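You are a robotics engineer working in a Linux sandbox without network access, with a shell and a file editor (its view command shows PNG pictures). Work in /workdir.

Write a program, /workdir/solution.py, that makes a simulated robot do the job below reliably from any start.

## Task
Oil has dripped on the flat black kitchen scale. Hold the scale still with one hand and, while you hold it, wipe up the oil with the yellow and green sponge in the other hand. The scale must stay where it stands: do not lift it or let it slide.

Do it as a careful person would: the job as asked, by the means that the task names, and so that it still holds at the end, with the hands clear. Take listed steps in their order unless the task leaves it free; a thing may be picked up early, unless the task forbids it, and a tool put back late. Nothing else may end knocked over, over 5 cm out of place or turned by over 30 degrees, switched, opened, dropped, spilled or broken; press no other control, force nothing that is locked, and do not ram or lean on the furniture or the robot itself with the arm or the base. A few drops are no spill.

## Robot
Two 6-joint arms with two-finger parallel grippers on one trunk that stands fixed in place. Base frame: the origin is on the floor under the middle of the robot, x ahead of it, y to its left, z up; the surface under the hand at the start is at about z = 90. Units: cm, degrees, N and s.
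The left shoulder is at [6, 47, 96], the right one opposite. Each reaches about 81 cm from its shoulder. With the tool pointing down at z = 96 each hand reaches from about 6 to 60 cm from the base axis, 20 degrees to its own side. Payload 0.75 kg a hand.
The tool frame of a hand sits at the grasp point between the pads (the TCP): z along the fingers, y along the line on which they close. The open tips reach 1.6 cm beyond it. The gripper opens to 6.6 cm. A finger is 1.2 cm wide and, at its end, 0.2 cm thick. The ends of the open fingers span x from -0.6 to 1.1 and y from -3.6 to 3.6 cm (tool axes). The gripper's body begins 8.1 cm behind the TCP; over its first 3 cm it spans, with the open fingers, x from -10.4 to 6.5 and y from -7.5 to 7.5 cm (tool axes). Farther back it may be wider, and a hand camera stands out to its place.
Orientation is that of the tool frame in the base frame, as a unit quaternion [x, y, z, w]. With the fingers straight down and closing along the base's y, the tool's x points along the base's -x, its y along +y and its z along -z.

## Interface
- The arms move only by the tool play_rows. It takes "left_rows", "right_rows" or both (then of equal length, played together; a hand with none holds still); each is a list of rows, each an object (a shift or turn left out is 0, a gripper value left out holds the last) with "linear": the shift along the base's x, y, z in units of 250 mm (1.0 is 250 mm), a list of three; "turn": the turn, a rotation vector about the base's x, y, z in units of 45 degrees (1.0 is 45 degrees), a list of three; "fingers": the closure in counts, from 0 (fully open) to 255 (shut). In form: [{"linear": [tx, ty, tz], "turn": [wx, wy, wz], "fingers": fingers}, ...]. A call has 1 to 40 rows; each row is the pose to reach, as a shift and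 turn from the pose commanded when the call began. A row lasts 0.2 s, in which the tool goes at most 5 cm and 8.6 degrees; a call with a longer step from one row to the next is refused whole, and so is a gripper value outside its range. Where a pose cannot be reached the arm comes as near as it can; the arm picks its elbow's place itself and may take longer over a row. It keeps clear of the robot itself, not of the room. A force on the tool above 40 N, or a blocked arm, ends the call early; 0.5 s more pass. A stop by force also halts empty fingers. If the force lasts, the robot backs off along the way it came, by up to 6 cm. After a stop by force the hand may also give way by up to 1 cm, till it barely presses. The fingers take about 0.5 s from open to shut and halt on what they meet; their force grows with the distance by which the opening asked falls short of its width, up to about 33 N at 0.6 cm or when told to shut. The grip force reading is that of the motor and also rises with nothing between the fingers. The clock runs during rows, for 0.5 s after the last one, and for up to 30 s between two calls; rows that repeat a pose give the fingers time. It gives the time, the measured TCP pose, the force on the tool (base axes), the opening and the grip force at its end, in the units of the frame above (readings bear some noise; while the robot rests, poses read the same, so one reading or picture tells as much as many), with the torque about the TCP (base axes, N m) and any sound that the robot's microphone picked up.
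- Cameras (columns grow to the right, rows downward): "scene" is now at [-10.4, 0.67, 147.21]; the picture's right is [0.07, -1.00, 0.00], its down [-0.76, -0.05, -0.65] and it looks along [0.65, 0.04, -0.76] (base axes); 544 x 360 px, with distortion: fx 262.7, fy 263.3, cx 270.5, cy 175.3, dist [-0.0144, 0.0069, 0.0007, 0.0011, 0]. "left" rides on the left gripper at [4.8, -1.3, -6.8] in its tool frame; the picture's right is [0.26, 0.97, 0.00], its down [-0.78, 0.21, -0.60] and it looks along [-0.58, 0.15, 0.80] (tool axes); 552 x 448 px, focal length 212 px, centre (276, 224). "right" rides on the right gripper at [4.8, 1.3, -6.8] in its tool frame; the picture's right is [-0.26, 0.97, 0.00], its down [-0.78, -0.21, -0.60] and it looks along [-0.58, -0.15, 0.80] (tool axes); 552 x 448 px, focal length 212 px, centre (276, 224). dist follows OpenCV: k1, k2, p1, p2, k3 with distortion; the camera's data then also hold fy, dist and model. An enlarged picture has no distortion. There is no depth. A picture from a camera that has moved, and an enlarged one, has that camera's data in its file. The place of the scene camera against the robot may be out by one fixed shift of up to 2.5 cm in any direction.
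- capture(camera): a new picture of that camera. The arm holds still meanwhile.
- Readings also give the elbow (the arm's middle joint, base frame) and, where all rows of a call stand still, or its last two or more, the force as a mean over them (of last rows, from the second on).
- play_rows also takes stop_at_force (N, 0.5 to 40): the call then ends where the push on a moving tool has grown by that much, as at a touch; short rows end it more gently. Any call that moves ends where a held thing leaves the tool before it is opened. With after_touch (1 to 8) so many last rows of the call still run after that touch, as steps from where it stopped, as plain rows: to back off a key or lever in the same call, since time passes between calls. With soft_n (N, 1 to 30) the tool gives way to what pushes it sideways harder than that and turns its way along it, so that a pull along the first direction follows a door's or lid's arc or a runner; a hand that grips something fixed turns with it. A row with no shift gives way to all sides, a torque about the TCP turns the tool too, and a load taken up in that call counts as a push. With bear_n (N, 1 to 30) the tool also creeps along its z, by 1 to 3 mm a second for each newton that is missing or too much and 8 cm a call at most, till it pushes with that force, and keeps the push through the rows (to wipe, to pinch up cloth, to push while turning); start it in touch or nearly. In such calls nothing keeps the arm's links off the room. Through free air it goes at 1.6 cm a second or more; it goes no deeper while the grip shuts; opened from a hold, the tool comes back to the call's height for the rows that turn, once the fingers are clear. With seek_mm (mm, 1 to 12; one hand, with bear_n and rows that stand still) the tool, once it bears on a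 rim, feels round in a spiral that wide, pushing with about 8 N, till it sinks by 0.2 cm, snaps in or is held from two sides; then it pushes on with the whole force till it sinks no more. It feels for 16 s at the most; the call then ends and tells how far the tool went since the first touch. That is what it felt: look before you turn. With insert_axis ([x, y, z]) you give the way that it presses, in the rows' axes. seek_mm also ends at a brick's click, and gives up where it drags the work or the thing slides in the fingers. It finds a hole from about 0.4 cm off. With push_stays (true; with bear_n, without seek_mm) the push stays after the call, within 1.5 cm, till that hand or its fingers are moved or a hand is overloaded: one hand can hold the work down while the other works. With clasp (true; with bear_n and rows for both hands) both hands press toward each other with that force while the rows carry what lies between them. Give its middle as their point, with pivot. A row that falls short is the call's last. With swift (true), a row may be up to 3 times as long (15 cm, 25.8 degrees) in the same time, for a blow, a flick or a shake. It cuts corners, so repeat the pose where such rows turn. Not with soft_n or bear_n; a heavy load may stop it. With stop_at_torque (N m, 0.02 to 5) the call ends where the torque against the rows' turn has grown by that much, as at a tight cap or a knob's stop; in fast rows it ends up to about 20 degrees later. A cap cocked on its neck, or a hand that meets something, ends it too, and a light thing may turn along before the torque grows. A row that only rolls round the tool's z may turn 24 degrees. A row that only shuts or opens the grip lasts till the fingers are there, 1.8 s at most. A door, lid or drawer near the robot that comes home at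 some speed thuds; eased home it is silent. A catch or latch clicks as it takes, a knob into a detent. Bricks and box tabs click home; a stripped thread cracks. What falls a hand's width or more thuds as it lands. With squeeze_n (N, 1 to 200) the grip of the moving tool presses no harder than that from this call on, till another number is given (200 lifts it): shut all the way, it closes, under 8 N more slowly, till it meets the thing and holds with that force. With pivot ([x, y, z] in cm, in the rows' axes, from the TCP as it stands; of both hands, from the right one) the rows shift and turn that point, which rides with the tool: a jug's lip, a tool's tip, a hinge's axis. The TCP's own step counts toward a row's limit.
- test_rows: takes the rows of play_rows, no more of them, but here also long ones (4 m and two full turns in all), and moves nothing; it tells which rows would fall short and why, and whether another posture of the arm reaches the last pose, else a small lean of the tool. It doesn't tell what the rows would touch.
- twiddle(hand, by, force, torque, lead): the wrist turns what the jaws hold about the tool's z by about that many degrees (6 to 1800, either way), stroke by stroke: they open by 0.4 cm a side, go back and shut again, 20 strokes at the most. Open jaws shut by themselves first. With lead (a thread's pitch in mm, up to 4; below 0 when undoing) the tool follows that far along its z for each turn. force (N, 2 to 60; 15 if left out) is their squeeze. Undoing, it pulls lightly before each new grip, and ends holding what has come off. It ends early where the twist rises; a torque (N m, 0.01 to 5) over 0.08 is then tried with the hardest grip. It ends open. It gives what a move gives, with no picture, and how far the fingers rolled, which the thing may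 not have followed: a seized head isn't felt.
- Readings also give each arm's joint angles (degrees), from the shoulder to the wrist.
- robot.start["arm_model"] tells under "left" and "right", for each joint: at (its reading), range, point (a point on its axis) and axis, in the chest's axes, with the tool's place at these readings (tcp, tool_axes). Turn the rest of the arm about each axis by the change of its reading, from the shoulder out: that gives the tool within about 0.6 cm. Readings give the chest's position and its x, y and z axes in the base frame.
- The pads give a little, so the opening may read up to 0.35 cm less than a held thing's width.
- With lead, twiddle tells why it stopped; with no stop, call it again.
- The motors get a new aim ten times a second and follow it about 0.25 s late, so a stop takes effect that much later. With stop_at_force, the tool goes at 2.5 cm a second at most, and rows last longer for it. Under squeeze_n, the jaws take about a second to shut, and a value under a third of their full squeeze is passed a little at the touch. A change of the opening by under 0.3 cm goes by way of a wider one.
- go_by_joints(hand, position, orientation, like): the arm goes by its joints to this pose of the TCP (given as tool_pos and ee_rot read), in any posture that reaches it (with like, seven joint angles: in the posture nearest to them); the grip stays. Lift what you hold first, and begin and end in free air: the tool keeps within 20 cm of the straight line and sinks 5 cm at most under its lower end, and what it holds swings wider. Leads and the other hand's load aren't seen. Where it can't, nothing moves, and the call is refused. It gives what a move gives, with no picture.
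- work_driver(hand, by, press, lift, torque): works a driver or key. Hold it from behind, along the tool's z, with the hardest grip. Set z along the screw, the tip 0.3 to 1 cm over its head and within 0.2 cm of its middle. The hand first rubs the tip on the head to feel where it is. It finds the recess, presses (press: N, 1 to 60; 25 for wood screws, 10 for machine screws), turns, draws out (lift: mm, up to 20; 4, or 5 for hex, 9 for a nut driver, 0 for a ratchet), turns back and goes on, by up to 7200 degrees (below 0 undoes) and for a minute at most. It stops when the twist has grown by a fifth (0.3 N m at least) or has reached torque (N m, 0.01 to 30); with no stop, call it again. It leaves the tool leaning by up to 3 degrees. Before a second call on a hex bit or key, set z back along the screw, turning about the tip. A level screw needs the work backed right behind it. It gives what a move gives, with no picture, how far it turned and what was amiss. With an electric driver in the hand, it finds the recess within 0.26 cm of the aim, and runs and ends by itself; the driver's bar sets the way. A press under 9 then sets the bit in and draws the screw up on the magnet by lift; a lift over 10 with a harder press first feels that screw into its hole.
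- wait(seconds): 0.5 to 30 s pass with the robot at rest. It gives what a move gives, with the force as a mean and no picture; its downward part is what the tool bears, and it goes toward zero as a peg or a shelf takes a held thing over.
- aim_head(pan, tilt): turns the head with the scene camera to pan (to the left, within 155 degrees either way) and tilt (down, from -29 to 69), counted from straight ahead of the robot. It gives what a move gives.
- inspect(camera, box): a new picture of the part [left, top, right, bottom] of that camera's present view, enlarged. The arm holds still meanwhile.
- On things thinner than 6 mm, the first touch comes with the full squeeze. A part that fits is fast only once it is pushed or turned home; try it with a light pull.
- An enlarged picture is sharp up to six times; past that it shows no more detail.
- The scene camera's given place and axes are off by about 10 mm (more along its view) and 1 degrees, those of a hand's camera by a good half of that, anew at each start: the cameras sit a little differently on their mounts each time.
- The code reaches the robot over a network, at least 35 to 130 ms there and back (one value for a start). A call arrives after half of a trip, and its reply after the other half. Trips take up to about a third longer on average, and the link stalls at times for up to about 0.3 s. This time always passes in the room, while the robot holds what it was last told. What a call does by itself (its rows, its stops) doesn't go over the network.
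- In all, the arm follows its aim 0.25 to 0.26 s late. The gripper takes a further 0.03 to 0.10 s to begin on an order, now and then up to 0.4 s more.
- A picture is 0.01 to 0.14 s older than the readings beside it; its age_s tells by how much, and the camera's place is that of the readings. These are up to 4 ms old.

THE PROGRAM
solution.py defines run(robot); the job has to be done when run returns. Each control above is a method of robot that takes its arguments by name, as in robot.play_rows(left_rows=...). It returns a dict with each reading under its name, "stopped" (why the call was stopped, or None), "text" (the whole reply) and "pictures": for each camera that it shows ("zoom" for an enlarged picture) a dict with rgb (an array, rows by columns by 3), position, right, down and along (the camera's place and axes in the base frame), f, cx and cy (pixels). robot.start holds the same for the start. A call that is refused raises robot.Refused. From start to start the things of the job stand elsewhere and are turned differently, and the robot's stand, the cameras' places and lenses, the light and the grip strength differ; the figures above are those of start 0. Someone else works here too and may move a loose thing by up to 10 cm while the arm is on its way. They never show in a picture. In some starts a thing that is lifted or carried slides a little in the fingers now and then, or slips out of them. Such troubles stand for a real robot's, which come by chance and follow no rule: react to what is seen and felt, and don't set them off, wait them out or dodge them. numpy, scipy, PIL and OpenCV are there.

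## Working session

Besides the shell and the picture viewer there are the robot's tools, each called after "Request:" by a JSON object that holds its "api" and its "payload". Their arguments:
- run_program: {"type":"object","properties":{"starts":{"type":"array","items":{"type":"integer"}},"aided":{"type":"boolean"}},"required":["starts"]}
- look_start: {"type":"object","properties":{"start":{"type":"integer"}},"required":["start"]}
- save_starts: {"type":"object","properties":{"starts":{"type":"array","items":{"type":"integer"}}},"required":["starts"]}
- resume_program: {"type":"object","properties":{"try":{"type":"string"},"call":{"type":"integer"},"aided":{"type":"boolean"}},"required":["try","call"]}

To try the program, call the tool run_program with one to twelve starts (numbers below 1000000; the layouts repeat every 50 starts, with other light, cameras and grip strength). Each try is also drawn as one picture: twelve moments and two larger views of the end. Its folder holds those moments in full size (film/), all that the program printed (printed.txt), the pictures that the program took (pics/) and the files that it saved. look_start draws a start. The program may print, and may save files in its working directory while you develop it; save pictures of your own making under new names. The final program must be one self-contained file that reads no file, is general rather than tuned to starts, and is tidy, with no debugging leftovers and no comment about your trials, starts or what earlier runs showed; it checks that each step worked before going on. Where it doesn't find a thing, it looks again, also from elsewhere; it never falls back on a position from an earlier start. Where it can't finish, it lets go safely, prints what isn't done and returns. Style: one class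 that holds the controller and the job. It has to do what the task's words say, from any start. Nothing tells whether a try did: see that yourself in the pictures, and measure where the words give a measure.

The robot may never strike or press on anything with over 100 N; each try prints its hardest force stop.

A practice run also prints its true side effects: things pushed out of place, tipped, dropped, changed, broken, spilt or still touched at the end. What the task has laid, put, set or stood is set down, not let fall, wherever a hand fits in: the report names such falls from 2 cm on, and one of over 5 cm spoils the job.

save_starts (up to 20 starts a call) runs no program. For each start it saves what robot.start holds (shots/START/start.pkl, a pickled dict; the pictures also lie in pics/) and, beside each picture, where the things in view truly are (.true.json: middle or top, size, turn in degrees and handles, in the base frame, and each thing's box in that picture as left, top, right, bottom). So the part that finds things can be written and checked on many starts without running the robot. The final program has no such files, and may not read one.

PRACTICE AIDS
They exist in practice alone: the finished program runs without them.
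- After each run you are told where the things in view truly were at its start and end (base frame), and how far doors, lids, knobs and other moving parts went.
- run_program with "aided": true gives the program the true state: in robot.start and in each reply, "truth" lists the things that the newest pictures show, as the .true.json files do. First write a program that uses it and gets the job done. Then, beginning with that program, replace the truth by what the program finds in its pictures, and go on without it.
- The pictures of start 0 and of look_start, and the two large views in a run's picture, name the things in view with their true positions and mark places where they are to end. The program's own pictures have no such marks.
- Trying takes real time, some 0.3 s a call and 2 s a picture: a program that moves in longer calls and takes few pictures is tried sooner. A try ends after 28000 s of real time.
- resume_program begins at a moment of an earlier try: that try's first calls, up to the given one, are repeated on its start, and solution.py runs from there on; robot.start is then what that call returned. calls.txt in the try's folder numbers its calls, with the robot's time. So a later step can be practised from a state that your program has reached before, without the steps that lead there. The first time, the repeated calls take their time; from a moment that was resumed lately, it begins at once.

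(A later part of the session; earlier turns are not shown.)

View /workdir/dev/t.png

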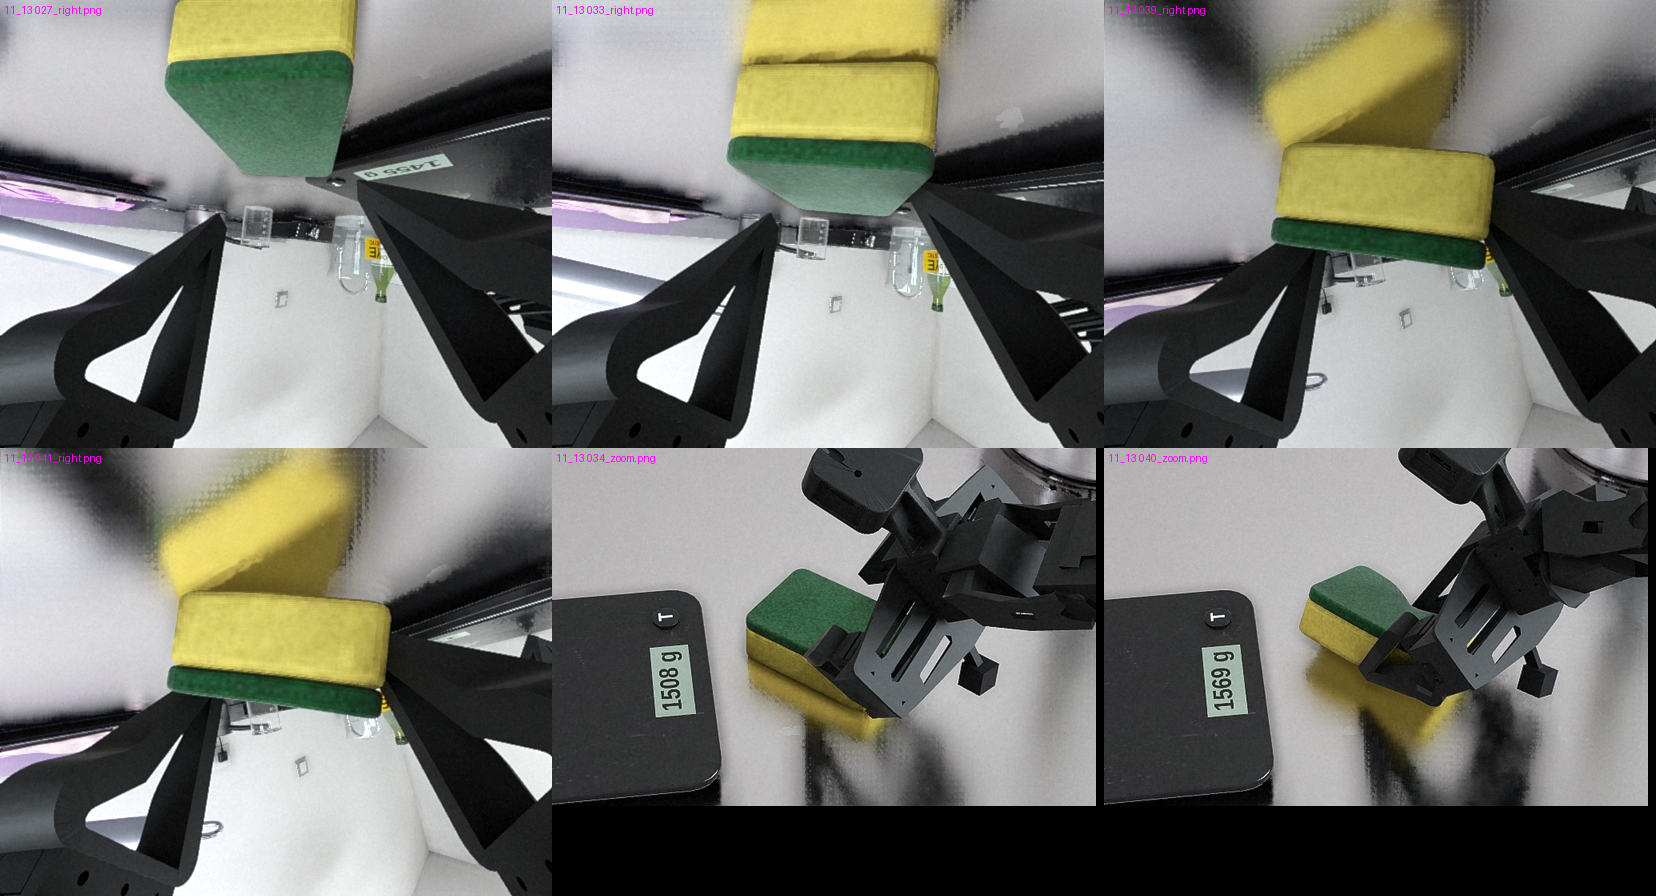

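```bash
cd /workdir; ls dev runs; cat dev/mk.sh; wc -l dev/*.py; cat dev/job.py
```

```text
dev:
all.py
base.py
clean.py
clear.py
collect.py
core.py
debug.py
ev1.py
ev2.py
ev3.py
evplan.py
evroll.py
job.py
job0.py
lg.sh
ls.py
m0.png
m1.png
m2.png
mk.sh
mont.py
plan.py
plan1.py
plan2.py
plan3.py
show.py
t.png
t2.png
tile.py
tips.pkl
tips.py
tips2.py

runs:
003_start3
004_start3
005_start3
006_start3
007_start0
007_start11
007_start16
007_start2
007_start23
007_start29
007_start7
007_start8
008_start3
009_start0
009_start19
009_start23
010_start0
010_start19
010_start23
011_start13
011_start19
011_start23
011_start29
011_start33
011_start5
#!/bin/sh
cd /workdir; cat dev/core.py dev/plan.py dev/job.py > dev/all.py; grep -v '#DBG' dev/all.py > dev/clean.py
case "$1" in clean) cp dev/clean.py solution.py;; peek) cat dev/all.py dev/debug.py > solution.py;; *) cat dev/clean.py dev/debug.py > solution.py;; esac
python -c "import ast;ast.parse(open('solution.py').read())"; wc -l solution.py
   677 dev/all.py
    45 dev/base.py
   668 dev/clean.py
    35 dev/clear.py
    31 dev/collect.py
   261 dev/core.py
    47 dev/debug.py
    35 dev/ev1.py
    20 dev/ev2.py
    23 dev/ev3.py
    32 dev/evplan.py
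    10 dev/evroll.py
   334 dev/job.py
   105 dev/job0.py
     9 dev/ls.py
     7 dev/mont.py
    82 dev/plan.py
    50 dev/plan1.py
    50 dev/plan2.py
    50 dev/plan3.py
    13 dev/show.py
     7 dev/tile.py
    27 dev/tips.py
    33 dev/tips2.py
  2651 total


class Job:
    """Holds the scale down with the left hand and wipes it with the sponge in the right."""

    def __init__(self, robot):
        self.robot = robot
        self.state = robot.start
        self.mount = {}
        self.scene = None
        self.scale_seen = None
        self.scale = None
        self.stain = None
        self.left_body = np.zeros((0, 3))
        self.tilt = None
        self.home = None
        self.carrying = False
        self.held_azimuth = None

    # Controller

    def position(self, hand):
        return np.array(self.state[f'{hand}_tool_pos'], float)

    def rotation(self, hand):
        return Rot.from_quat(self.state[f'{hand}_ee_rot'])

    def azimuth(self):
        """Which way the right fingers lean."""
        return bearing(self.rotation('right').apply([0, 1, 0])) - 90

    def gap(self, hand):
        return self.state[f'{hand}_finger_gap']

    def holding(self):
        return bool(self.state.get('left_still pressing with'))

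    def play(self, hand, rows, **options):
        self.state = self.robot.play_rows(**{f'{hand}_rows': rows}, **options)
        if self.carrying:
            self.held_azimuth = self.azimuth()
            if self.gap('right') < 1.0:
                self.carrying = False
                raise RuntimeError('the sponge slipped out of the fingers')
        if self.state['stopped']:
            raise RuntimeError(f"the {hand} hand was stopped: {self.state['stopped']}")

    def move(self, hand, position, rot, pace=3.0, within=0.5, tries=3, **grip):
        """Goes straight to a pose and makes up for what the soft joints leave undone."""
        position = reachable(hand, position, rot)
        for _ in range(tries):
            shift = position - self.position(hand)
            twist = (rot * self.rotation(hand).inv()).as_rotvec(degrees=True)
            count = min(39, int(max(np.linalg.norm(shift) / pace, np.linalg.norm(twist) / 6.5)) + 1)
            self.play(hand, [{'linear': (t * shift / 25).tolist(), 'turn': (t * twist / 45).tolist(), **grip}
                             for t in [*np.arange(1, count + 1) / count, 1]])
            if np.linalg.norm(position - self.position(hand)) < within:
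                return

    def press(self, hand, force, path, **options):
        """Bears down with a force while following a path of shifts."""
        rows = [{'linear': (np.asarray(shift) / 25).tolist()} for shift in path]
        self.play(hand, rows, bear_n=force, insert_axis=[0, 0, -1], **options)

    def rise(self, hand, height):
        x, y, z = self.position(hand)
        if z < height - 0.6:
            self.move(hand, np.array([x, y, height]), self.rotation(hand), pace=1.5, within=0.8, tries=4)

    def park(self, hand):
        """Takes an empty hand up and to its side."""
        if hand == 'right' and self.gap(hand) < OPENING - 0.3:
            self.play(hand, [{'fingers': 0}] * 3)
        self.rise(hand, TABLE_Z + 12)
        turned = (self.rotation(hand) * pointing(0, 0).inv()).magnitude() > 0.1
        if turned or np.linalg.norm(self.position(hand) - PARK[hand]) > 2:
            self.move(hand, PARK[hand], pointing(0, 0), within=2, fingers=0)

    # Seeing

    def picture(self, camera):
        return self.robot.capture(camera=camera)['pictures'][camera]

    def look(self, hand):
        return hand_view(self.picture(hand), self.position(hand), self.rotation(hand), self.mount[hand], self.gap(hand))

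    def views(self, hand):
        """Views of the worktop from one place after another."""
        for pan, tilt in HEAD_AIMS:
            self.robot.aim_head(pan=pan, tilt=tilt)
            self.scene = self.picture('scene')
            yield self.scene
        self.move(hand, LOOKOUT[hand], pointing(0, 0), within=2)
        view = self.look(hand)
        self.park(hand)
        yield view

    def close_view(self, at):
        middle = project(self.scene, at)
        half = np.array([20, 13.3]) * self.scene['f'] / ((at - self.scene['position']) @ self.scene['along'])
        box = np.clip([middle - half, middle + half], 0, self.scene['rgb'].shape[1::-1])
        return self.robot.inspect(camera='scene', box=box.astype(int).ravel().tolist())['pictures']['zoom']

    def prepare(self):
        """Parks the hands and measures how their cameras sit."""
        for hand in PARK:
            if hand not in self.mount:
                self.park(hand)
                shift, score = calibrate(self.picture(hand), self.position(hand), self.rotation(hand), self.gap(hand))
                self.mount[hand] = shift if score > 0.5 else np.zeros(3)

    def locate_scale(self):
        for view in self.views('left'):
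            fit = find_scale(view, (44, 3), 24, range(0, 360, 5))
            if fit['score'] > 0.6 and fit['match'] > 0.5:
                fit = fit_scale(self.close_view(fit['pose'][:3]), fit['pose'])
                if fit['score'] < 0.5:
                    continue
                self.scale_seen = fit['pose']
                patches = find_oil(fit)
                if self.stain is None and patches and len(patches[0]) > 100:
                    self.stain = patches[0]
                if self.stain is not None:
                    return
        raise RuntimeError('no scale with oil on it was found')

    def locate_sponge(self):
        for view in self.views('right'):
            fit = find_sponge(view, (38, -10), 36)
            if fit and fit['score'] > 0.7:
                return fit['pose']
        raise RuntimeError('the sponge was not found')

    def oil_left(self):
        """What is left of the oil; also makes sure that the scale stands where it stood."""
        fit = fit_scale(self.close_view(self.scale_seen[:3]), self.scale_seen)
        if fit['score'] < 0.4 or np.linalg.norm(fit['pose'][:2] - self.scale_seen[:2]) > 1.5:
            self.park('left')
            raise RuntimeError('the scale is not seen where it stood')
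        stain = cKDTree(self.stain)
        return [patch for patch in find_oil(fit) if stain.query(patch.mean(0))[0] < 3]

    # The job

    def stain_middle(self, scale):
        return place(scale, (self.stain.min(0) + self.stain.max(0)) / 2)

    def hold_scale(self):
        """Sets the shut left fingers on the scale near its rim and leaves them pressing down."""
        if self.carrying:
            self.stand_by()
        else:
            self.park('right')
        self.park('left')
        self.locate_scale()
        pose = np.array([*self.scale_seen[:2], SCALE_TOP, self.scale_seen[3]])
        oil = self.stain_middle(pose)
        spot, rot = choose_hold(pose, oil, self.tilt or choose_tilt(oil), self.scene['position'])
        offset = -FINGERTIP * rot.apply(UP)
        fit = None
        for height in (13, 6):
            self.move('left', place(pose, spot) + offset + height * UP, rot, within=1)
            view = self.look('left')
            fit = fit_scale(view, pose, fit['tip']) if fit else find_scale(view, pose, 6, pose[3] + np.arange(-8, 9, 4))
            if fit['score'] < 0.6 or abs(fit['pose'][2] - SCALE_TOP) > 2:
                raise RuntimeError('the left camera does not see the scale where it was expected')
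            pose = fit['pose']
        self.play('left', [{'fingers': 255}] * 3)
        touch = place(pose, spot) + offset
        self.move('left', touch + 1.2 * UP, rot, pace=1.2, within=0.4)
        self.press('left', HOLD_N, np.zeros((14, 3)), push_stays=True)
        if not self.holding() or abs(self.position('left')[2] - touch[2]) > 1.2:
            self.park('left')
            raise RuntimeError('the left fingers did not come to rest on the scale')
        self.scale = np.array([*pose[:2], SCALE_TOP, pose[3]])
        self.left_body = self.position('left') + rot.apply(gripper(0))
        self.tilt = self.tilt or choose_tilt(self.stain_middle(self.scale))

    def beside(self, sponge, height, aside, roll):
        """The hand pose that has its leading fingertip so high above the sponge's top and so far outside its flank.

        The leading finger is the one nearer the shoulder, and the roll lowers it. Higher up the hand stands back,
        so that the camera keeps the sponge in view.
        """
        middle, azimuth = sponge['pose'][:3], sponge['pose'][3]
        ahead, left = heading(azimuth), heading(azimuth + 90)
        side = sponge['side']
        rot = Rot.from_rotvec(-side * roll * ahead, degrees=True) * pointing(azimuth, self.tilt)
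        back = 0.9 * np.tan(np.radians(self.tilt)) * max(height - 1, 0)
        fingertip = middle + side * (SPONGE_SIZE[1] / 2 + aside) * left + height * UP - back * ahead
        return (fingertip - rot.apply([FINGER[1, 0], side * OPENING / 2, FINGERTIP]),
                Rot.from_rotvec([*-sponge['tip'], 0], degrees=True) * rot)

    def sight_sponge(self, expected, close):
        """The sponge as the right camera sees it."""
        view, pose = self.look('right'), expected['pose']
        fit = fit_sponge(view, pose, expected['tip']) if close else find_sponge(view, pose, 14)
        if not fit or fit['score'] < 0.6 or np.linalg.norm(fit['pose'][:2] - pose[:2]) > (2 if close else 5):
            raise RuntimeError('the sponge does not lie where it was expected')
        yaw = pose[3] + wrap(fit['pose'][3] - pose[3], 180)
        return {**expected, 'pose': np.array([*fit['pose'][:3], yaw]), 'tip': fit['tip']}

    def sponge_level(self, limit):
        roll = sponge_roll(self.picture('right'), self.azimuth())
        return roll is not None and abs(roll) < limit

    def take_sponge(self):
        """Pinches the sponge across its middle and lifts it a little.

        The fingers open barely wider than the sponge, so one goes down beside it first and nudges it along,
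        which leaves all the room to the other.
        """
        self.park('right')
        pose = self.locate_sponge()
        scale = place(self.scale, block(*[(-side / 2, side / 2) for side in SCALE_SIZE], (0, 0)))
        obstacles = cKDTree(np.concatenate([scale, self.left_body]))
        pose[2:] = SPONGE_TOP, choose_grasp(pose, self.tilt, obstacles, self.held_azimuth)
        side = 1 if (SHOULDER['right'] - pose[:3]) @ heading(pose[3] + 90) > 0 else -1
        sponge = {'pose': pose, 'tip': np.zeros(2), 'side': side}
        self.move('right', *self.beside(sponge, 9, 0.9, GRIP_ROLL), within=1.5)
        sponge = self.sight_sponge(sponge, close=False)
        for height in (4, 1.2, 1.2, 1.2):
            self.move('right', *self.beside(sponge, height, 0.9, GRIP_ROLL), pace=1.2, within=0.4, tries=2)
            sponge = self.sight_sponge(sponge, close=True)
            position, rot = self.beside(sponge, 1.2, 0.9, GRIP_ROLL)
            askew = np.degrees((rot * self.rotation('right').inv()).magnitude())
            if np.linalg.norm(position - self.position('right')) < 0.7 and askew < 3:
                break
        self.move('right', *self.beside(sponge, -1.2, 0.9, GRIP_ROLL), pace=0.8, within=0.4)
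        self.move('right', *self.beside(sponge, -1.2, -0.4, GRIP_ROLL), pace=0.5, within=0.3, tries=2)
        self.peek(pose[:3]) #DBG
        self.move('right', *self.beside(sponge, -1.3, -0.9, 0), pace=0.25, tries=1)
        self.move('right', *self.beside(sponge, -GRIP_DEPTH, -0.8, 0), pace=0.5, within=0.4, tries=2)
        self.peek(pose[:3]) #DBG
        if not self.sponge_level(10):
            raise RuntimeError('the sponge does not lie flat between the fingers')
        self.play('right', [{'fingers': 255}] * 3, squeeze_n=SQUEEZE_N)
        if not 1.5 < self.gap('right') < 5.5:
            raise RuntimeError('the fingers did not get hold of the sponge')
        self.carrying = True
        self.home = self.home or sponge
        self.rise('right', CARRY_Z)
        self.sponge_level(10) #DBG
        self.peek(pose[:3]) #DBG

    def wipe_azimuth(self):
        return bearing(self.stain_middle(self.scale) - SHOULDER['right'])

    def stand_by(self):
        """Holds the sponge beside the oil, out of the head camera's way."""
        azimuth = self.wipe_azimuth()
        x, y, _ = self.stain_middle(self.scale) - 16 * heading(azimuth)
        self.rise('right', CARRY_Z)
        self.move('right', np.array([x, y, CARRY_Z]), pointing(azimuth, self.tilt), pace=2, within=1)

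    def wipe_round(self, patch):
        """Rubs the sponge once round the stain, shifted toward a patch of oil and clear of the button."""
        azimuth, middle = self.wipe_azimuth(), self.stain_middle(self.scale)
        rot = pointing(azimuth, self.tilt)
        toward = place(self.scale, (patch.min(0) + patch.max(0)) / 2) - middle
        corners = middle + toward * min(1, 1.5 / (np.linalg.norm(toward) + 1e-6)) + turn(azimuth).apply(LOOP)
        away = corners - place(self.scale, np.array([*BUTTON_AT, 0]))
        lack = np.maximum(2.8 - outside(turn(-azimuth).apply(away), SPONGE_SIZE, SPONGE_CORNER), 0)
        corners += away * (lack / np.linalg.norm(away, axis=1))[:, None]
        corners = np.array([reachable('right', np.array([x, y, WIPE_Z]), rot) for x, y, _ in corners])
        self.move('right', corners[0] + (CARRY_Z - WIPE_Z) * UP, rot, pace=2, within=1)
        self.move('right', corners[0] + 0.7 * UP, rot, pace=1, within=0.7)
        if not self.holding():
            raise RuntimeError('the left hand no longer holds the scale')
        self.press('right', WIPE_N, np.zeros((8, 3)))
        self.press('right', WIPE_N, pieces(corners, 0.8)[:, 1] - corners[0])

    def clean_scale(self):
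        self.prepare()
        if not self.holding():
            self.hold_scale()
        if not self.carrying:
            self.take_sponge()
        for _ in range(5):
            self.stand_by()
            patches = self.oil_left()
            if not patches:
                return
            self.wipe_round(patches[0])
        raise RuntimeError('oil is still seen on the scale')

    def return_sponge(self):
        """Sets the sponge down where it lay, and looks that it stayed there."""
        if self.home is None:
            return
        if not self.carrying:
            self.take_sponge()
        (x, y, z), rot = self.beside(self.home, -GRIP_DEPTH, (OPENING - SPONGE_SIZE[1]) / 2, 0)
        pose = self.home['pose'] #DBG
        self.stand_by()
        self.move('right', np.array([x, y, CARRY_Z]), rot, pace=2, within=0.8)
        self.move('right', np.array([x, y, z + 0.6]), rot, pace=1, within=0.6)
        self.press('right', 2, np.zeros((6, 3)))
        self.sponge_level(10) #DBG
        self.peek(pose[:3]) #DBG
        self.carrying = False
        self.play('right', [{'fingers': 0}] * 4)
        self.peek(pose[:3]) #DBG
        self.rise('right', z + 4.5)
        self.peek(pose[:3]) #DBG
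        self.move('right', *self.beside(self.home, 7, 0, 0), pace=2, within=2)
        offset = self.sight_sponge(self.home, close=False)['pose'] - self.home['pose']
        if np.linalg.norm(offset[:2]) > 3.5 or abs(offset[3]) > 20:
            raise RuntimeError('the sponge does not lie as it lay')

    def clear_hands(self):
        if self.carrying:
            self.stand_by()
            self.press('right', 2, np.zeros((20, 3)))
            self.carrying = False
        self.park('right')
        self.park('left')

    def run(self):
        for step, what in ((self.clean_scale, 'wiping up the oil'), (self.return_sponge, 'putting the sponge back'),
                           (self.clear_hands, 'taking the hands away')):
            for _ in range(ATTEMPTS):
                try:
                    step()
                    print(f'Done: {what}.')
                    break
                except (RuntimeError, self.robot.Refused) as setback:
                    print(f'Setback: {setback}.')
            else:
                print(f'Not done: {what}.')


def run(robot):
    Job(robot).run()
```

```bash
cd /workdir; cat dev/core.py; cat dev/plan.py; cat dev/debug.py
```

```text
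import cv2
import numpy as np
from scipy.optimize import least_squares
from scipy.spatial import cKDTree
from scipy.spatial.transform import Rotation as Rot

UP = np.array([0.0, 0.0, 1.0])
TABLE_Z = 90.0
SPONGE_SIZE, SPONGE_CORNER, SPONGE_TOP, SCOURER = (9.0, 6.0), 0.8, TABLE_Z + 3.2, 0.7
SCALE_SIZE, SCALE_CORNER, SCALE_TOP = (17.0, 22.0), 2.0, TABLE_Z + 1.8
DISPLAY_AT, DISPLAY_SIZE = (0.0, -8.5), (6.05, 2.45)
BUTTON_AT = (5.5, -8.6)
FINGER = np.array([[1.05, 0.86, -0.4], [0.62, 0.03, 1.6], [-0.35, 0.0, 1.5], [-1.3, 0.25, -1.4]])
FINGERTIP, OPENING, WRIST, REACH = 1.6, 6.6, 20.0, 59.3
SHOULDER = {'left': np.array([6.0, 47.0, 96.0]), 'right': np.array([6.0, -47.0, 96.0])}
PARK = {'left': np.array([28.0, 33.0, 110.0]), 'right': np.array([28.0, -40.0, 110.0])}
LOOKOUT = {'left': np.array([28.0, 16.0, 114.0]), 'right': np.array([28.0, -20.0, 114.0])}
HEAD_AIMS = ((-5, 47), (-25, 52), (15, 42))
ATTEMPTS = 6
HOLD_TILT_ROLL = (40, 230)
HOLD_N, WIPE_N, SQUEEZE_N = 10, 5, 12
GRIP_DEPTH, GRIP_ROLL = 2.3, 16
WIPE_Z = SCALE_TOP + 2.5
CARRY_Z = WIPE_Z + 2.1
LOOP = np.array([[-3.0, -2.3, 0], [0.5, -2.3, 0], [0.5, 2.3, 0], [-3.0, 2.3, 0], [-3.0, -2.3, 0]])


def turn(degrees):
    return Rot.from_euler('z', degrees, degrees=True)


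def heading(degrees):
    return turn(degrees).apply([1.0, 0.0, 0.0])


def pointing(azimuth, tilt, roll=0.0):
    return Rot.from_euler('ZYZ', [azimuth, 180 - tilt, roll], degrees=True)


def project(view, points):
    ray = points - view['position']
    depth = np.maximum(ray @ view['along'], 0.1)
    x, y = ray @ view['right'] / depth, ray @ view['down'] / depth
    if view.get('dist') is not None:
        k1, k2, p1, p2 = view['dist'][:4]
        r2 = x * x + y * y
        gain = 1 + k1 * r2 + k2 * r2 * r2
        x, y = x * gain + 2 * p1 * x * y + p2 * (r2 + 2 * x * x), y * gain + p1 * (r2 + 2 * y * y) + 2 * p2 * x * y
    return np.stack([view['cx'] + view['f'] * x, view['cy'] + view.get('fy', view['f']) * y], -1) - 0.5


def sample(image, pixels):
    pixels = np.clip(pixels, -1e4, 1e4).astype(np.float32)
    return cv2.remap(image.astype(np.float32), pixels[..., 0], pixels[..., 1], cv2.INTER_LINEAR,
                     borderMode=cv2.BORDER_CONSTANT, borderValue=(np.nan,) * 3)


def grid(half_x, half_y, cell):
    x, y = (np.arange(-round(h / cell), round(h / cell) + 1) * cell for h in (half_x, half_y))
    return np.stack([*np.meshgrid(x, y), np.zeros((len(y), len(x)))], -1)


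def outside(points, size, corner, at=(0.0, 0.0)):
    q = np.abs(points[..., :2] - at) - np.array(size) / 2 + corner
    return np.linalg.norm(np.maximum(q, 0), axis=-1) + np.minimum(q.max(-1), 0) - corner


def pieces(line, length):
    points = [a + (b - a) * t for a, b in zip(line[:-1], line[1:])
              for t in np.linspace(0, 1, max(1, round(np.linalg.norm(b - a) / length)), endpoint=False)]
    points.append(line[-1])
    return np.stack([points[:-1], points[1:]], 1)


def rim(size, corner, length, at=(0.0, 0.0)):
    line = [np.append((np.array(size) / 2 - corner) * sign + at, 0) + corner * heading(90 * k + a)
            for k, sign in enumerate([(1, 1), (-1, 1), (-1, -1), (1, -1)]) for a in (0, 30, 60, 90)]
    return pieces(np.array(line + line[:1]), length)


def place(pose, points):
    return points @ turn(pose[3]).as_matrix().T + pose[:3]


def tipped(view, tip):
    r = Rot.from_rotvec([tip[0], tip[1], 0], degrees=True)
    pivot = view.get('tcp', view['position'])
    return {**view, 'position': pivot + r.apply(view['position'] - pivot),
            **{k: r.apply(view[k]) for k in ('right', 'down', 'along')}}


def fit_edges(feature, draw, guess, spread, reaches, step):
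    """draw(params) -> pixel segments (n, 2, 2); feature is high on the inner side."""
    feature = cv2.GaussianBlur(feature.astype(np.float32), (0, 0), 0.7)
    guess = params = np.array(guess, float)
    for reach in reaches:
        ends = draw(params)
        middle, run = ends.mean(1), ends[:, 1] - ends[:, 0]
        normal = run[:, ::-1] * [-1, 1] / (np.linalg.norm(run, axis=1, keepdims=True) + 1e-9)
        shifts = np.arange(-reach - 1.5, reach + 1.6, 0.5)
        profile = sample(feature, middle[:, None] + shifts[:, None] * normal[:, None])
        drop = np.nan_to_num(profile[:, :-6] - profile[:, 6:])
        seen = np.isfinite(profile[:, len(shifts) // 2])
        peak = drop.max(1, keepdims=True)
        offset = shifts[3:-3][drop.argmax(1)][:, None]
        weight = np.maximum(drop - 0.6 * peak, 0) * (np.abs(shifts[3:-3] - offset) <= 2) + 1e-9
        offset = (weight * shifts[3:-3]).sum(1) / weight.sum(1)
        use = seen & (peak[:, 0] > step)
        if use.sum() < 12:
            return params, 0.0, 0.0
        goal = middle + offset[:, None] * normal

        def miss(p):
            return ((draw(p).mean(1) - goal) * normal).sum(1)[use]

        soft = max(0.7, reach / 4)
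        params = least_squares(lambda p: np.r_[np.arcsinh(miss(p) / soft), 2 * (p - guess) / spread], params,
                               x_scale=spread, loss='soft_l1', max_nfev=15).x
    hits = (np.abs(miss(params)) < 1.5).sum()
    return params, hits / max(seen.sum(), 1), seen.mean()


def finger_lines(gap):
    return [(FINGER + [0, gap / 2, 0]) * [1, side, 1] for side in (1, -1)]


def calibrate(picture, tcp, rot, gap):
    """Shift of a hand camera on its mount (tool axes), from where it sees the fingertips."""
    a, b = finger_lines(gap)
    edges = np.concatenate([pieces(a, 0.12), pieces(b[::-1], 0.12)])
    matrix = rot.as_matrix()
    dark = -np.log(picture['rgb'].max(2) + 20.0)
    smooth = cv2.GaussianBlur(dark.astype(np.float32), (0, 0), 1.5)

    def draw(shift):
        return project(picture, tcp + (edges - shift) @ matrix.T)

    def contrast(shift):
        ends = draw(shift)
        run = ends[:, 1] - ends[:, 0]
        normal = 3 * run[:, ::-1] * [-1, 1] / np.linalg.norm(run, axis=1, keepdims=True)
        inner, outer = sample(smooth, np.stack([ends.mean(1) - normal, ends.mean(1) + normal]))
        return np.nansum(np.clip(inner - outer, -0.5, 0.5))

    axis = np.arange(-1.2, 1.21, 0.2)
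    guess = max((np.array([x, y, z]) for x in axis for y in axis for z in axis[::2]), key=contrast)
    shift, score, _ = fit_edges(dark, draw, guess, np.full(3, 0.5), (6, 4, 2, 2), 0.15)
    return shift, score


def hand_view(picture, tcp, rot, shift, gap):
    view = {**picture, 'position': picture['position'] + rot.apply(shift), 'tcp': tcp}
    hidden = np.zeros(picture['rgb'].shape[:2], np.uint8)
    for line in finger_lines(gap):
        a, b, c, d = project(view, tcp + rot.apply(line))
        cv2.fillPoly(hidden, [np.int32([b + 12 * (a - b), b, c, c + 12 * (d - c)])], 1)
    hidden = cv2.dilate(hidden, np.ones((13, 13), np.uint8))
    view['rgb'] = np.where(hidden[..., None], np.nan, picture['rgb']).astype(np.float32)
    return view


def green_and_yellow(rgb):
    r, g, b = np.moveaxis(cv2.GaussianBlur(rgb, (0, 0), 1), -1, 0)
    return np.uint8((g > 1.25 * r + 3) & (g > 1.15 * b + 3)), np.uint8((r > 0.9 * g) & (g > 1.5 * b + 5))


def find_sponge(view, near, radius):
    """The best fit among the green patches of about a sponge's size, or None."""
    cell = 0.2
    plane = grid(radius, radius, cell) + [near[0], near[1], SPONGE_TOP]
    flat = np.nan_to_num(sample(view['rgb'], project(view, plane)))
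    count, labels, stats, _ = cv2.connectedComponentsWithStats(green_and_yellow(flat)[0])
    areas = stats[:, cv2.CC_STAT_AREA] * cell ** 2 / np.prod(SPONGE_SIZE)
    found = []
    for k in range(1, count):
        if 0.3 < areas[k] < 3:
            (x, y), (w, h), yaw = cv2.minAreaRect(plane[labels == k][:, :2].astype(np.float32))
            for across in (w < h, w >= h):
                found.append(fit_sponge(view, [x, y, SPONGE_TOP, yaw + 90 * across]))
                if found[-1]['score'] > 0.8:
                    break
    return max(found, key=lambda fit: fit['score'], default=None)


def fit_sponge(view, guess, tip=(0, 0)):
    """Refines the pose of the sponge's top from the outline of its green layer."""
    border = rim(SPONGE_SIZE, SPONGE_CORNER, 0.3)
    edges = border - SCOURER * UP * faces(view, guess, border, 0.1)[:, None, None]
    green = view['rgb'][..., 1].astype(np.float32) - view['rgb'][..., 0]
    return fit_pose(view, green, edges, [*guess, *tip], (24, 16, 10, 6, 3, 2), 8)


def sponge_roll(picture, azimuth):
    """Roll of a sponge between the fingers, from the seam between its layers; None if no seam is seen."""
    green, yellow = (cv2.dilate(mask, np.ones((9, 9), np.uint8)) for mask in green_and_yellow(picture['rgb']))
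    count, labels, stats, _ = cv2.connectedComponentsWithStats(green & yellow)
    if count < 2 or stats[1:, cv2.CC_STAT_AREA].max() < 400:
        return None
    rows, cols = np.nonzero(labels == 1 + stats[1:, cv2.CC_STAT_AREA].argmax())
    rays = (picture['along'] * picture['f'] + np.outer(cols - picture['cx'], picture['right'])
            + np.outer(rows - picture['cy'], picture['down']))
    rays = turn(-azimuth).apply(rays)
    across = rays[:, 1:] / np.maximum(rays[:, :1], 1)
    return wrap(bearing(np.linalg.svd(across - across.mean(0), full_matrices=False)[2][0]), 180)


def faces(view, pose, border, slope):
    ends = place(np.array(pose), border)
    normal = np.cross(ends[:, 1] - ends[:, 0], UP)
    ray = view['position'] - ends.mean(1)
    return (normal * ray).sum(1) / np.linalg.norm(normal, axis=1) > slope * ray[:, 2]


def fit_pose(view, feature, edges, guess, reaches, step):
    spread = np.array([3, 3, 1.5, 10, 4, 4] if 'tcp' in view else [3, 3, 1.5, 10, 0.01, 0.01], float)
    p, score, seen = fit_edges(feature, lambda p: project(tipped(view, p[4:]), place(p, edges)),
                               guess, spread, reaches, step)
    return {'pose': p[:4], 'tip': p[4:], 'score': score, 'seen': seen, 'view': tipped(view, p[4:])}


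def find_scale(view, near, radius, yaws):
    cell = 0.4
    light = np.log(view['rgb'].astype(np.float32)[..., 1] + 20)
    plane = grid(radius + 16, radius + 16, cell) + [near[0], near[1], SCALE_TOP]
    flat = sample(light, project(view, plane))
    dark, bright = np.nanpercentile(flat, [5, 85])
    flat = np.nan_to_num(np.clip((flat - (dark + bright) / 2) / (bright - dark) * 4, -1, 1)).astype(np.float32)
    best = (-np.inf, None)
    for yaw in yaws:
        local = grid(16, 16, cell) @ turn(yaw).as_matrix()
        gap, display = outside(local, SCALE_SIZE, SCALE_CORNER), outside(local, DISPLAY_SIZE, 0, DISPLAY_AT) < 0
        pattern = np.where(display, 5.0, np.where(gap < 0, -1.0, gap < 3))
        match = cv2.matchTemplate(flat, pattern.astype(np.float32), cv2.TM_CCORR) / np.abs(pattern).sum()
        _, score, _, (col, row) = cv2.minMaxLoc(match)
        if score > best[0]:
            best = (score, [*plane[row + len(local) // 2, col + len(local) // 2], yaw])
    return {**fit_scale(view, best[1]), 'match': best[0]}


def fit_scale(view, guess, tip=(0, 0)):
    """Refines the pose of the scale's top from its far edges and its display."""
    border = rim(SCALE_SIZE, SCALE_CORNER, 0.6)
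    edges = np.concatenate([border[~faces(view, guess, border, 0.02)],
                            rim(DISPLAY_SIZE, 0.01, 0.3, DISPLAY_AT)[:, ::-1]])
    return fit_pose(view, -np.log(view['rgb'][..., 1] + 20.0), edges, [*guess, *tip], (16, 10, 6, 3, 2), 0.25)


def find_oil(fit):
    """The yellowish patches on the scale's top, largest first, each as points in the scale's frame."""
    cell, view = 0.1, fit['view']
    local = grid(SCALE_SIZE[0] / 2, SCALE_SIZE[1] / 2, cell)
    rgb = cv2.GaussianBlur(np.nan_to_num(sample(view['rgb'], project(view, place(fit['pose'], local)))), (0, 0), 1.5)
    tint = (rgb[..., 1] - rgb[..., 2]) / (rgb.mean(2) + 10)
    platform = (outside(local, SCALE_SIZE, SCALE_CORNER) < -1) & (local[..., 1] > DISPLAY_AT[1] + 2.2)
    tint -= np.median(tint[platform])
    noise = 1.48 * np.median(np.abs(tint[platform]))
    sponge = cv2.dilate((tint > 0.3).astype(np.uint8), np.ones((11, 11), np.uint8)) > 0
    wet = platform & ~sponge & (tint > max(0.05, 4 * noise))
    count, labels = cv2.connectedComponents(wet.astype(np.uint8))
    patches = sorted((local[labels == k] for k in range(1, count)), key=len, reverse=True)
    return [patch for patch in patches if len(patch) * cell ** 2 > 0.08]


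def bearing(vector):
    return np.degrees(np.arctan2(vector[1], vector[0]))


def wrap(degrees, period=360):
    return (degrees + period / 2) % period - period / 2


def block(*spans, cell=1.0):
    """Points that fill a box."""
    return np.stack(np.meshgrid(*[np.linspace(a, b, int((b - a) / cell) + 2) for a, b in spans]), -1).reshape(-1, 3)


def gripper(gap):
    """Points that fill a gripper (tool frame): rail, bracket, camera, wrist and fingers."""
    parts = [block((-3, 2.8), (-7.5, 7.5), (-11.1, -8.1), cell=1.5), block((-11.2, -3), (-2.2, 2.2), (-13, -8.8), cell=1.5),
             block((4.2, 6.3), (-2.4, 2.4), (-8.5, -6.4), cell=1.5), block((-4, 4), (-4, 4), (-20, -11), cell=3)]
    for back in np.arange(0, 10, 1.2):
        half_x, half_y = min(1.9, 0.6 + 0.25 * back), gap / 2 + min(3.3, 0.3 + 0.55 * back)
        parts.append(block((-half_x, half_x), (-half_y, half_y), (1.6 - back, 1.6 - back), cell=1.5))
    return np.concatenate(parts)


def stretch(hand, position, rot):
    """Distance from the shoulder to the wrist."""
    return np.linalg.norm(position - WRIST * rot.apply(UP) - SHOULDER[hand])


def reachable(hand, position, rot):
    """The position, drawn level toward the shoulder as far as the arm needs."""
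    arm = position - WRIST * rot.apply(UP) - SHOULDER[hand]
    excess = np.hypot(*arm[:2]) - np.sqrt(REACH ** 2 - arm[2] ** 2)
    return position - max(excess, 0) * heading(bearing(arm))


def awkwardness(hand, position, rot, body, obstacles):
    """By how many centimetres a pose lacks room, reach and distance from the things at the back of the worktop."""
    points = position + rot.apply(body)
    room = obstacles.query(points, distance_upper_bound=4.0)[0].min()
    return 2 * max(4.0 - room, 0) + max(stretch(hand, position, rot) - 56, 0) + max(points[:, 0].max() - 53, 0)


def choose_tilt(oil):
    """The least lean of the sponge hand at which it reaches the oil with a bent elbow."""
    azimuth = bearing(oil - SHOULDER['right'])
    tilts = range(32, 51)
    return next((t for t in tilts if stretch('right', oil + 3 * UP, pointing(azimuth, t)) < 56.5), tilts[-1])


def choose_hold(scale, oil, tilt, eye):
    """Spot near the rim (scale frame) and hand orientation that keep clear of the wiping hand and of the view."""
    azimuth = bearing(oil - SHOULDER['right'])
    hand = pointing(azimuth, tilt).apply(gripper(3.2))
    wiper = np.concatenate([turn(azimuth).apply(block((-4.5, 4.5), (-3, 3), (0, 3.2))), hand + 2 * UP, hand + 4.5 * UP])
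    sight = [oil + block((-2, 2), (-2, 2), (0, 0), cell=2) + t * (eye - oil) for t in np.arange(0, 0.5, 0.02)]
    obstacles = cKDTree(np.concatenate([wiper + oil + corner for corner in turn(azimuth).apply(LOOP)] + sight))
    body, options = gripper(0), []
    for spot in rim(np.array(SCALE_SIZE) - 3.8, 0.4, 2.0)[:, 0]:
        at = place(scale, spot)
        if np.linalg.norm(spot[:2] - BUTTON_AT) < 5 or at[1] < oil[1]:
            continue
        for swing in (-60, -45, -30, -15, -5):
            lean = bearing(at - SHOULDER['left']) + swing
            rot = pointing(lean, *HOLD_TILT_ROLL)
            cost = awkwardness('left', at - FINGERTIP * rot.apply(UP), rot, body, obstacles)
            options.append((cost + abs(wrap(lean - bearing(scale[:3] - at))) / 60, spot, rot))
    return min(options, key=lambda option: option[0])[1:]


def choose_grasp(sponge, tilt, obstacles, liked=None):
    """From which end the hand reaches over the sponge: the azimuth of its fingers."""
    radial = bearing(sponge[:3] - SHOULDER['right'])

    def cost(azimuth):
        twist = abs(wrap(azimuth - radial))
        flipped = liked is not None and abs(wrap(azimuth - liked)) > 90
        return (awkwardness('right', sponge[:3], pointing(azimuth, tilt), gripper(6.6), obstacles)
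                + twist / 100 + max(twist - 115, 0) / 2 + 3 * flipped)

    return min((sponge[3], sponge[3] + 180), key=cost)


import sys, functools
np.set_printoptions(precision=2, suppress=True, linewidth=250)
LOG = open('log.txt', 'w')
def log(*a): print(*a, file=LOG, flush=True)
def who():
    f, names = sys._getframe(2), []
    while f:
        if 'self' in f.f_locals and isinstance(f.f_locals['self'], Job): names.append(f.f_code.co_name)
        f = f.f_back
    return '<'.join([n for n in names if n not in ('play', 'run', 'clean_scale', 'picture', 'look')][:3])
class Spy:
    def __init__(s, r): s.r = r; s.start = r.start; s.Refused = r.Refused; s.n = 0
    def __getattr__(s, name):
        def call(**kw):
            s.n += 1
            r = getattr(s.r, name)(**kw)
            if name == 'play_rows':
                for h in ('left', 'right'):
                    if h + '_rows' in kw:
                        R = Rot.from_quat(r[h + '_ee_rot']); p = np.array(r[h + '_tool_pos'])
                        log(s.n, f"{r['time']:.1f}", who(), h[0], p, f"st {stretch(h, p, R):.1f}", 'F', r[h + '_contact_force'], 'gap', r[h + '_finger_gap'], r[h + '_grip_force'], 'H' if r.get('left_still pressing with') else '-', r['stopped'] or '', [l for l in r['text'].split('\n') if l and not l.startswith(('left_', 'right_', 'chest', 'head', 'time', 'left joints', 'right joints'))] or '')
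            else: log(s.n, name, who(), kw.get('camera', ''))
            if r.get('truth') and name != 'play_rows':
                log('    true', [(t['name'][:9], t['centre']) for t in (r['truth']['things'] if isinstance(r['truth'], dict) else r['truth']) if t['name'] in ('sponge', 'kitchen scale')])
            return r
        return call
def spy(name, show):
    f = globals()[name]
    def g(*a, **k):
        r = f(*a, **k); log('   ', name, show(r)); return r
    globals()[name] = g
S = lambda f: f and f"{f['pose']} tip {f['tip']} sc {f['score']:.2f} seen {f['seen']:.2f} m {f.get('match', 0):.2f}"
spy('fit_sponge', S); spy('fit_scale', S); spy('find_scale', lambda f: f['match']); spy('calibrate', str); spy('sponge_roll', str); spy('choose_tilt', str); spy('choose_grasp', str)
spy('choose_hold', lambda r: (r[0], bearing(r[1].apply(UP))))
spy('find_oil', lambda ps: [(round(len(p) * .01, 2), p.mean(0)[:2], np.ptp(p, axis=0)[:2]) for p in ps])
_print = print
def print(*a, **k):
    _print(*a, **k)
    if 'file' not in k: _print('>>', *a, file=LOG, flush=True)
def peek(self, at):
    self.picture('right'); m = project(self.scene, at)
    self.robot.inspect(camera='scene', box=[int(m[0] - 50), int(m[1] - 36), int(m[0] + 50), int(m[1] + 30)])
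Job.peek = peek
def run(robot):
    Job(Spy(robot)).run()
```

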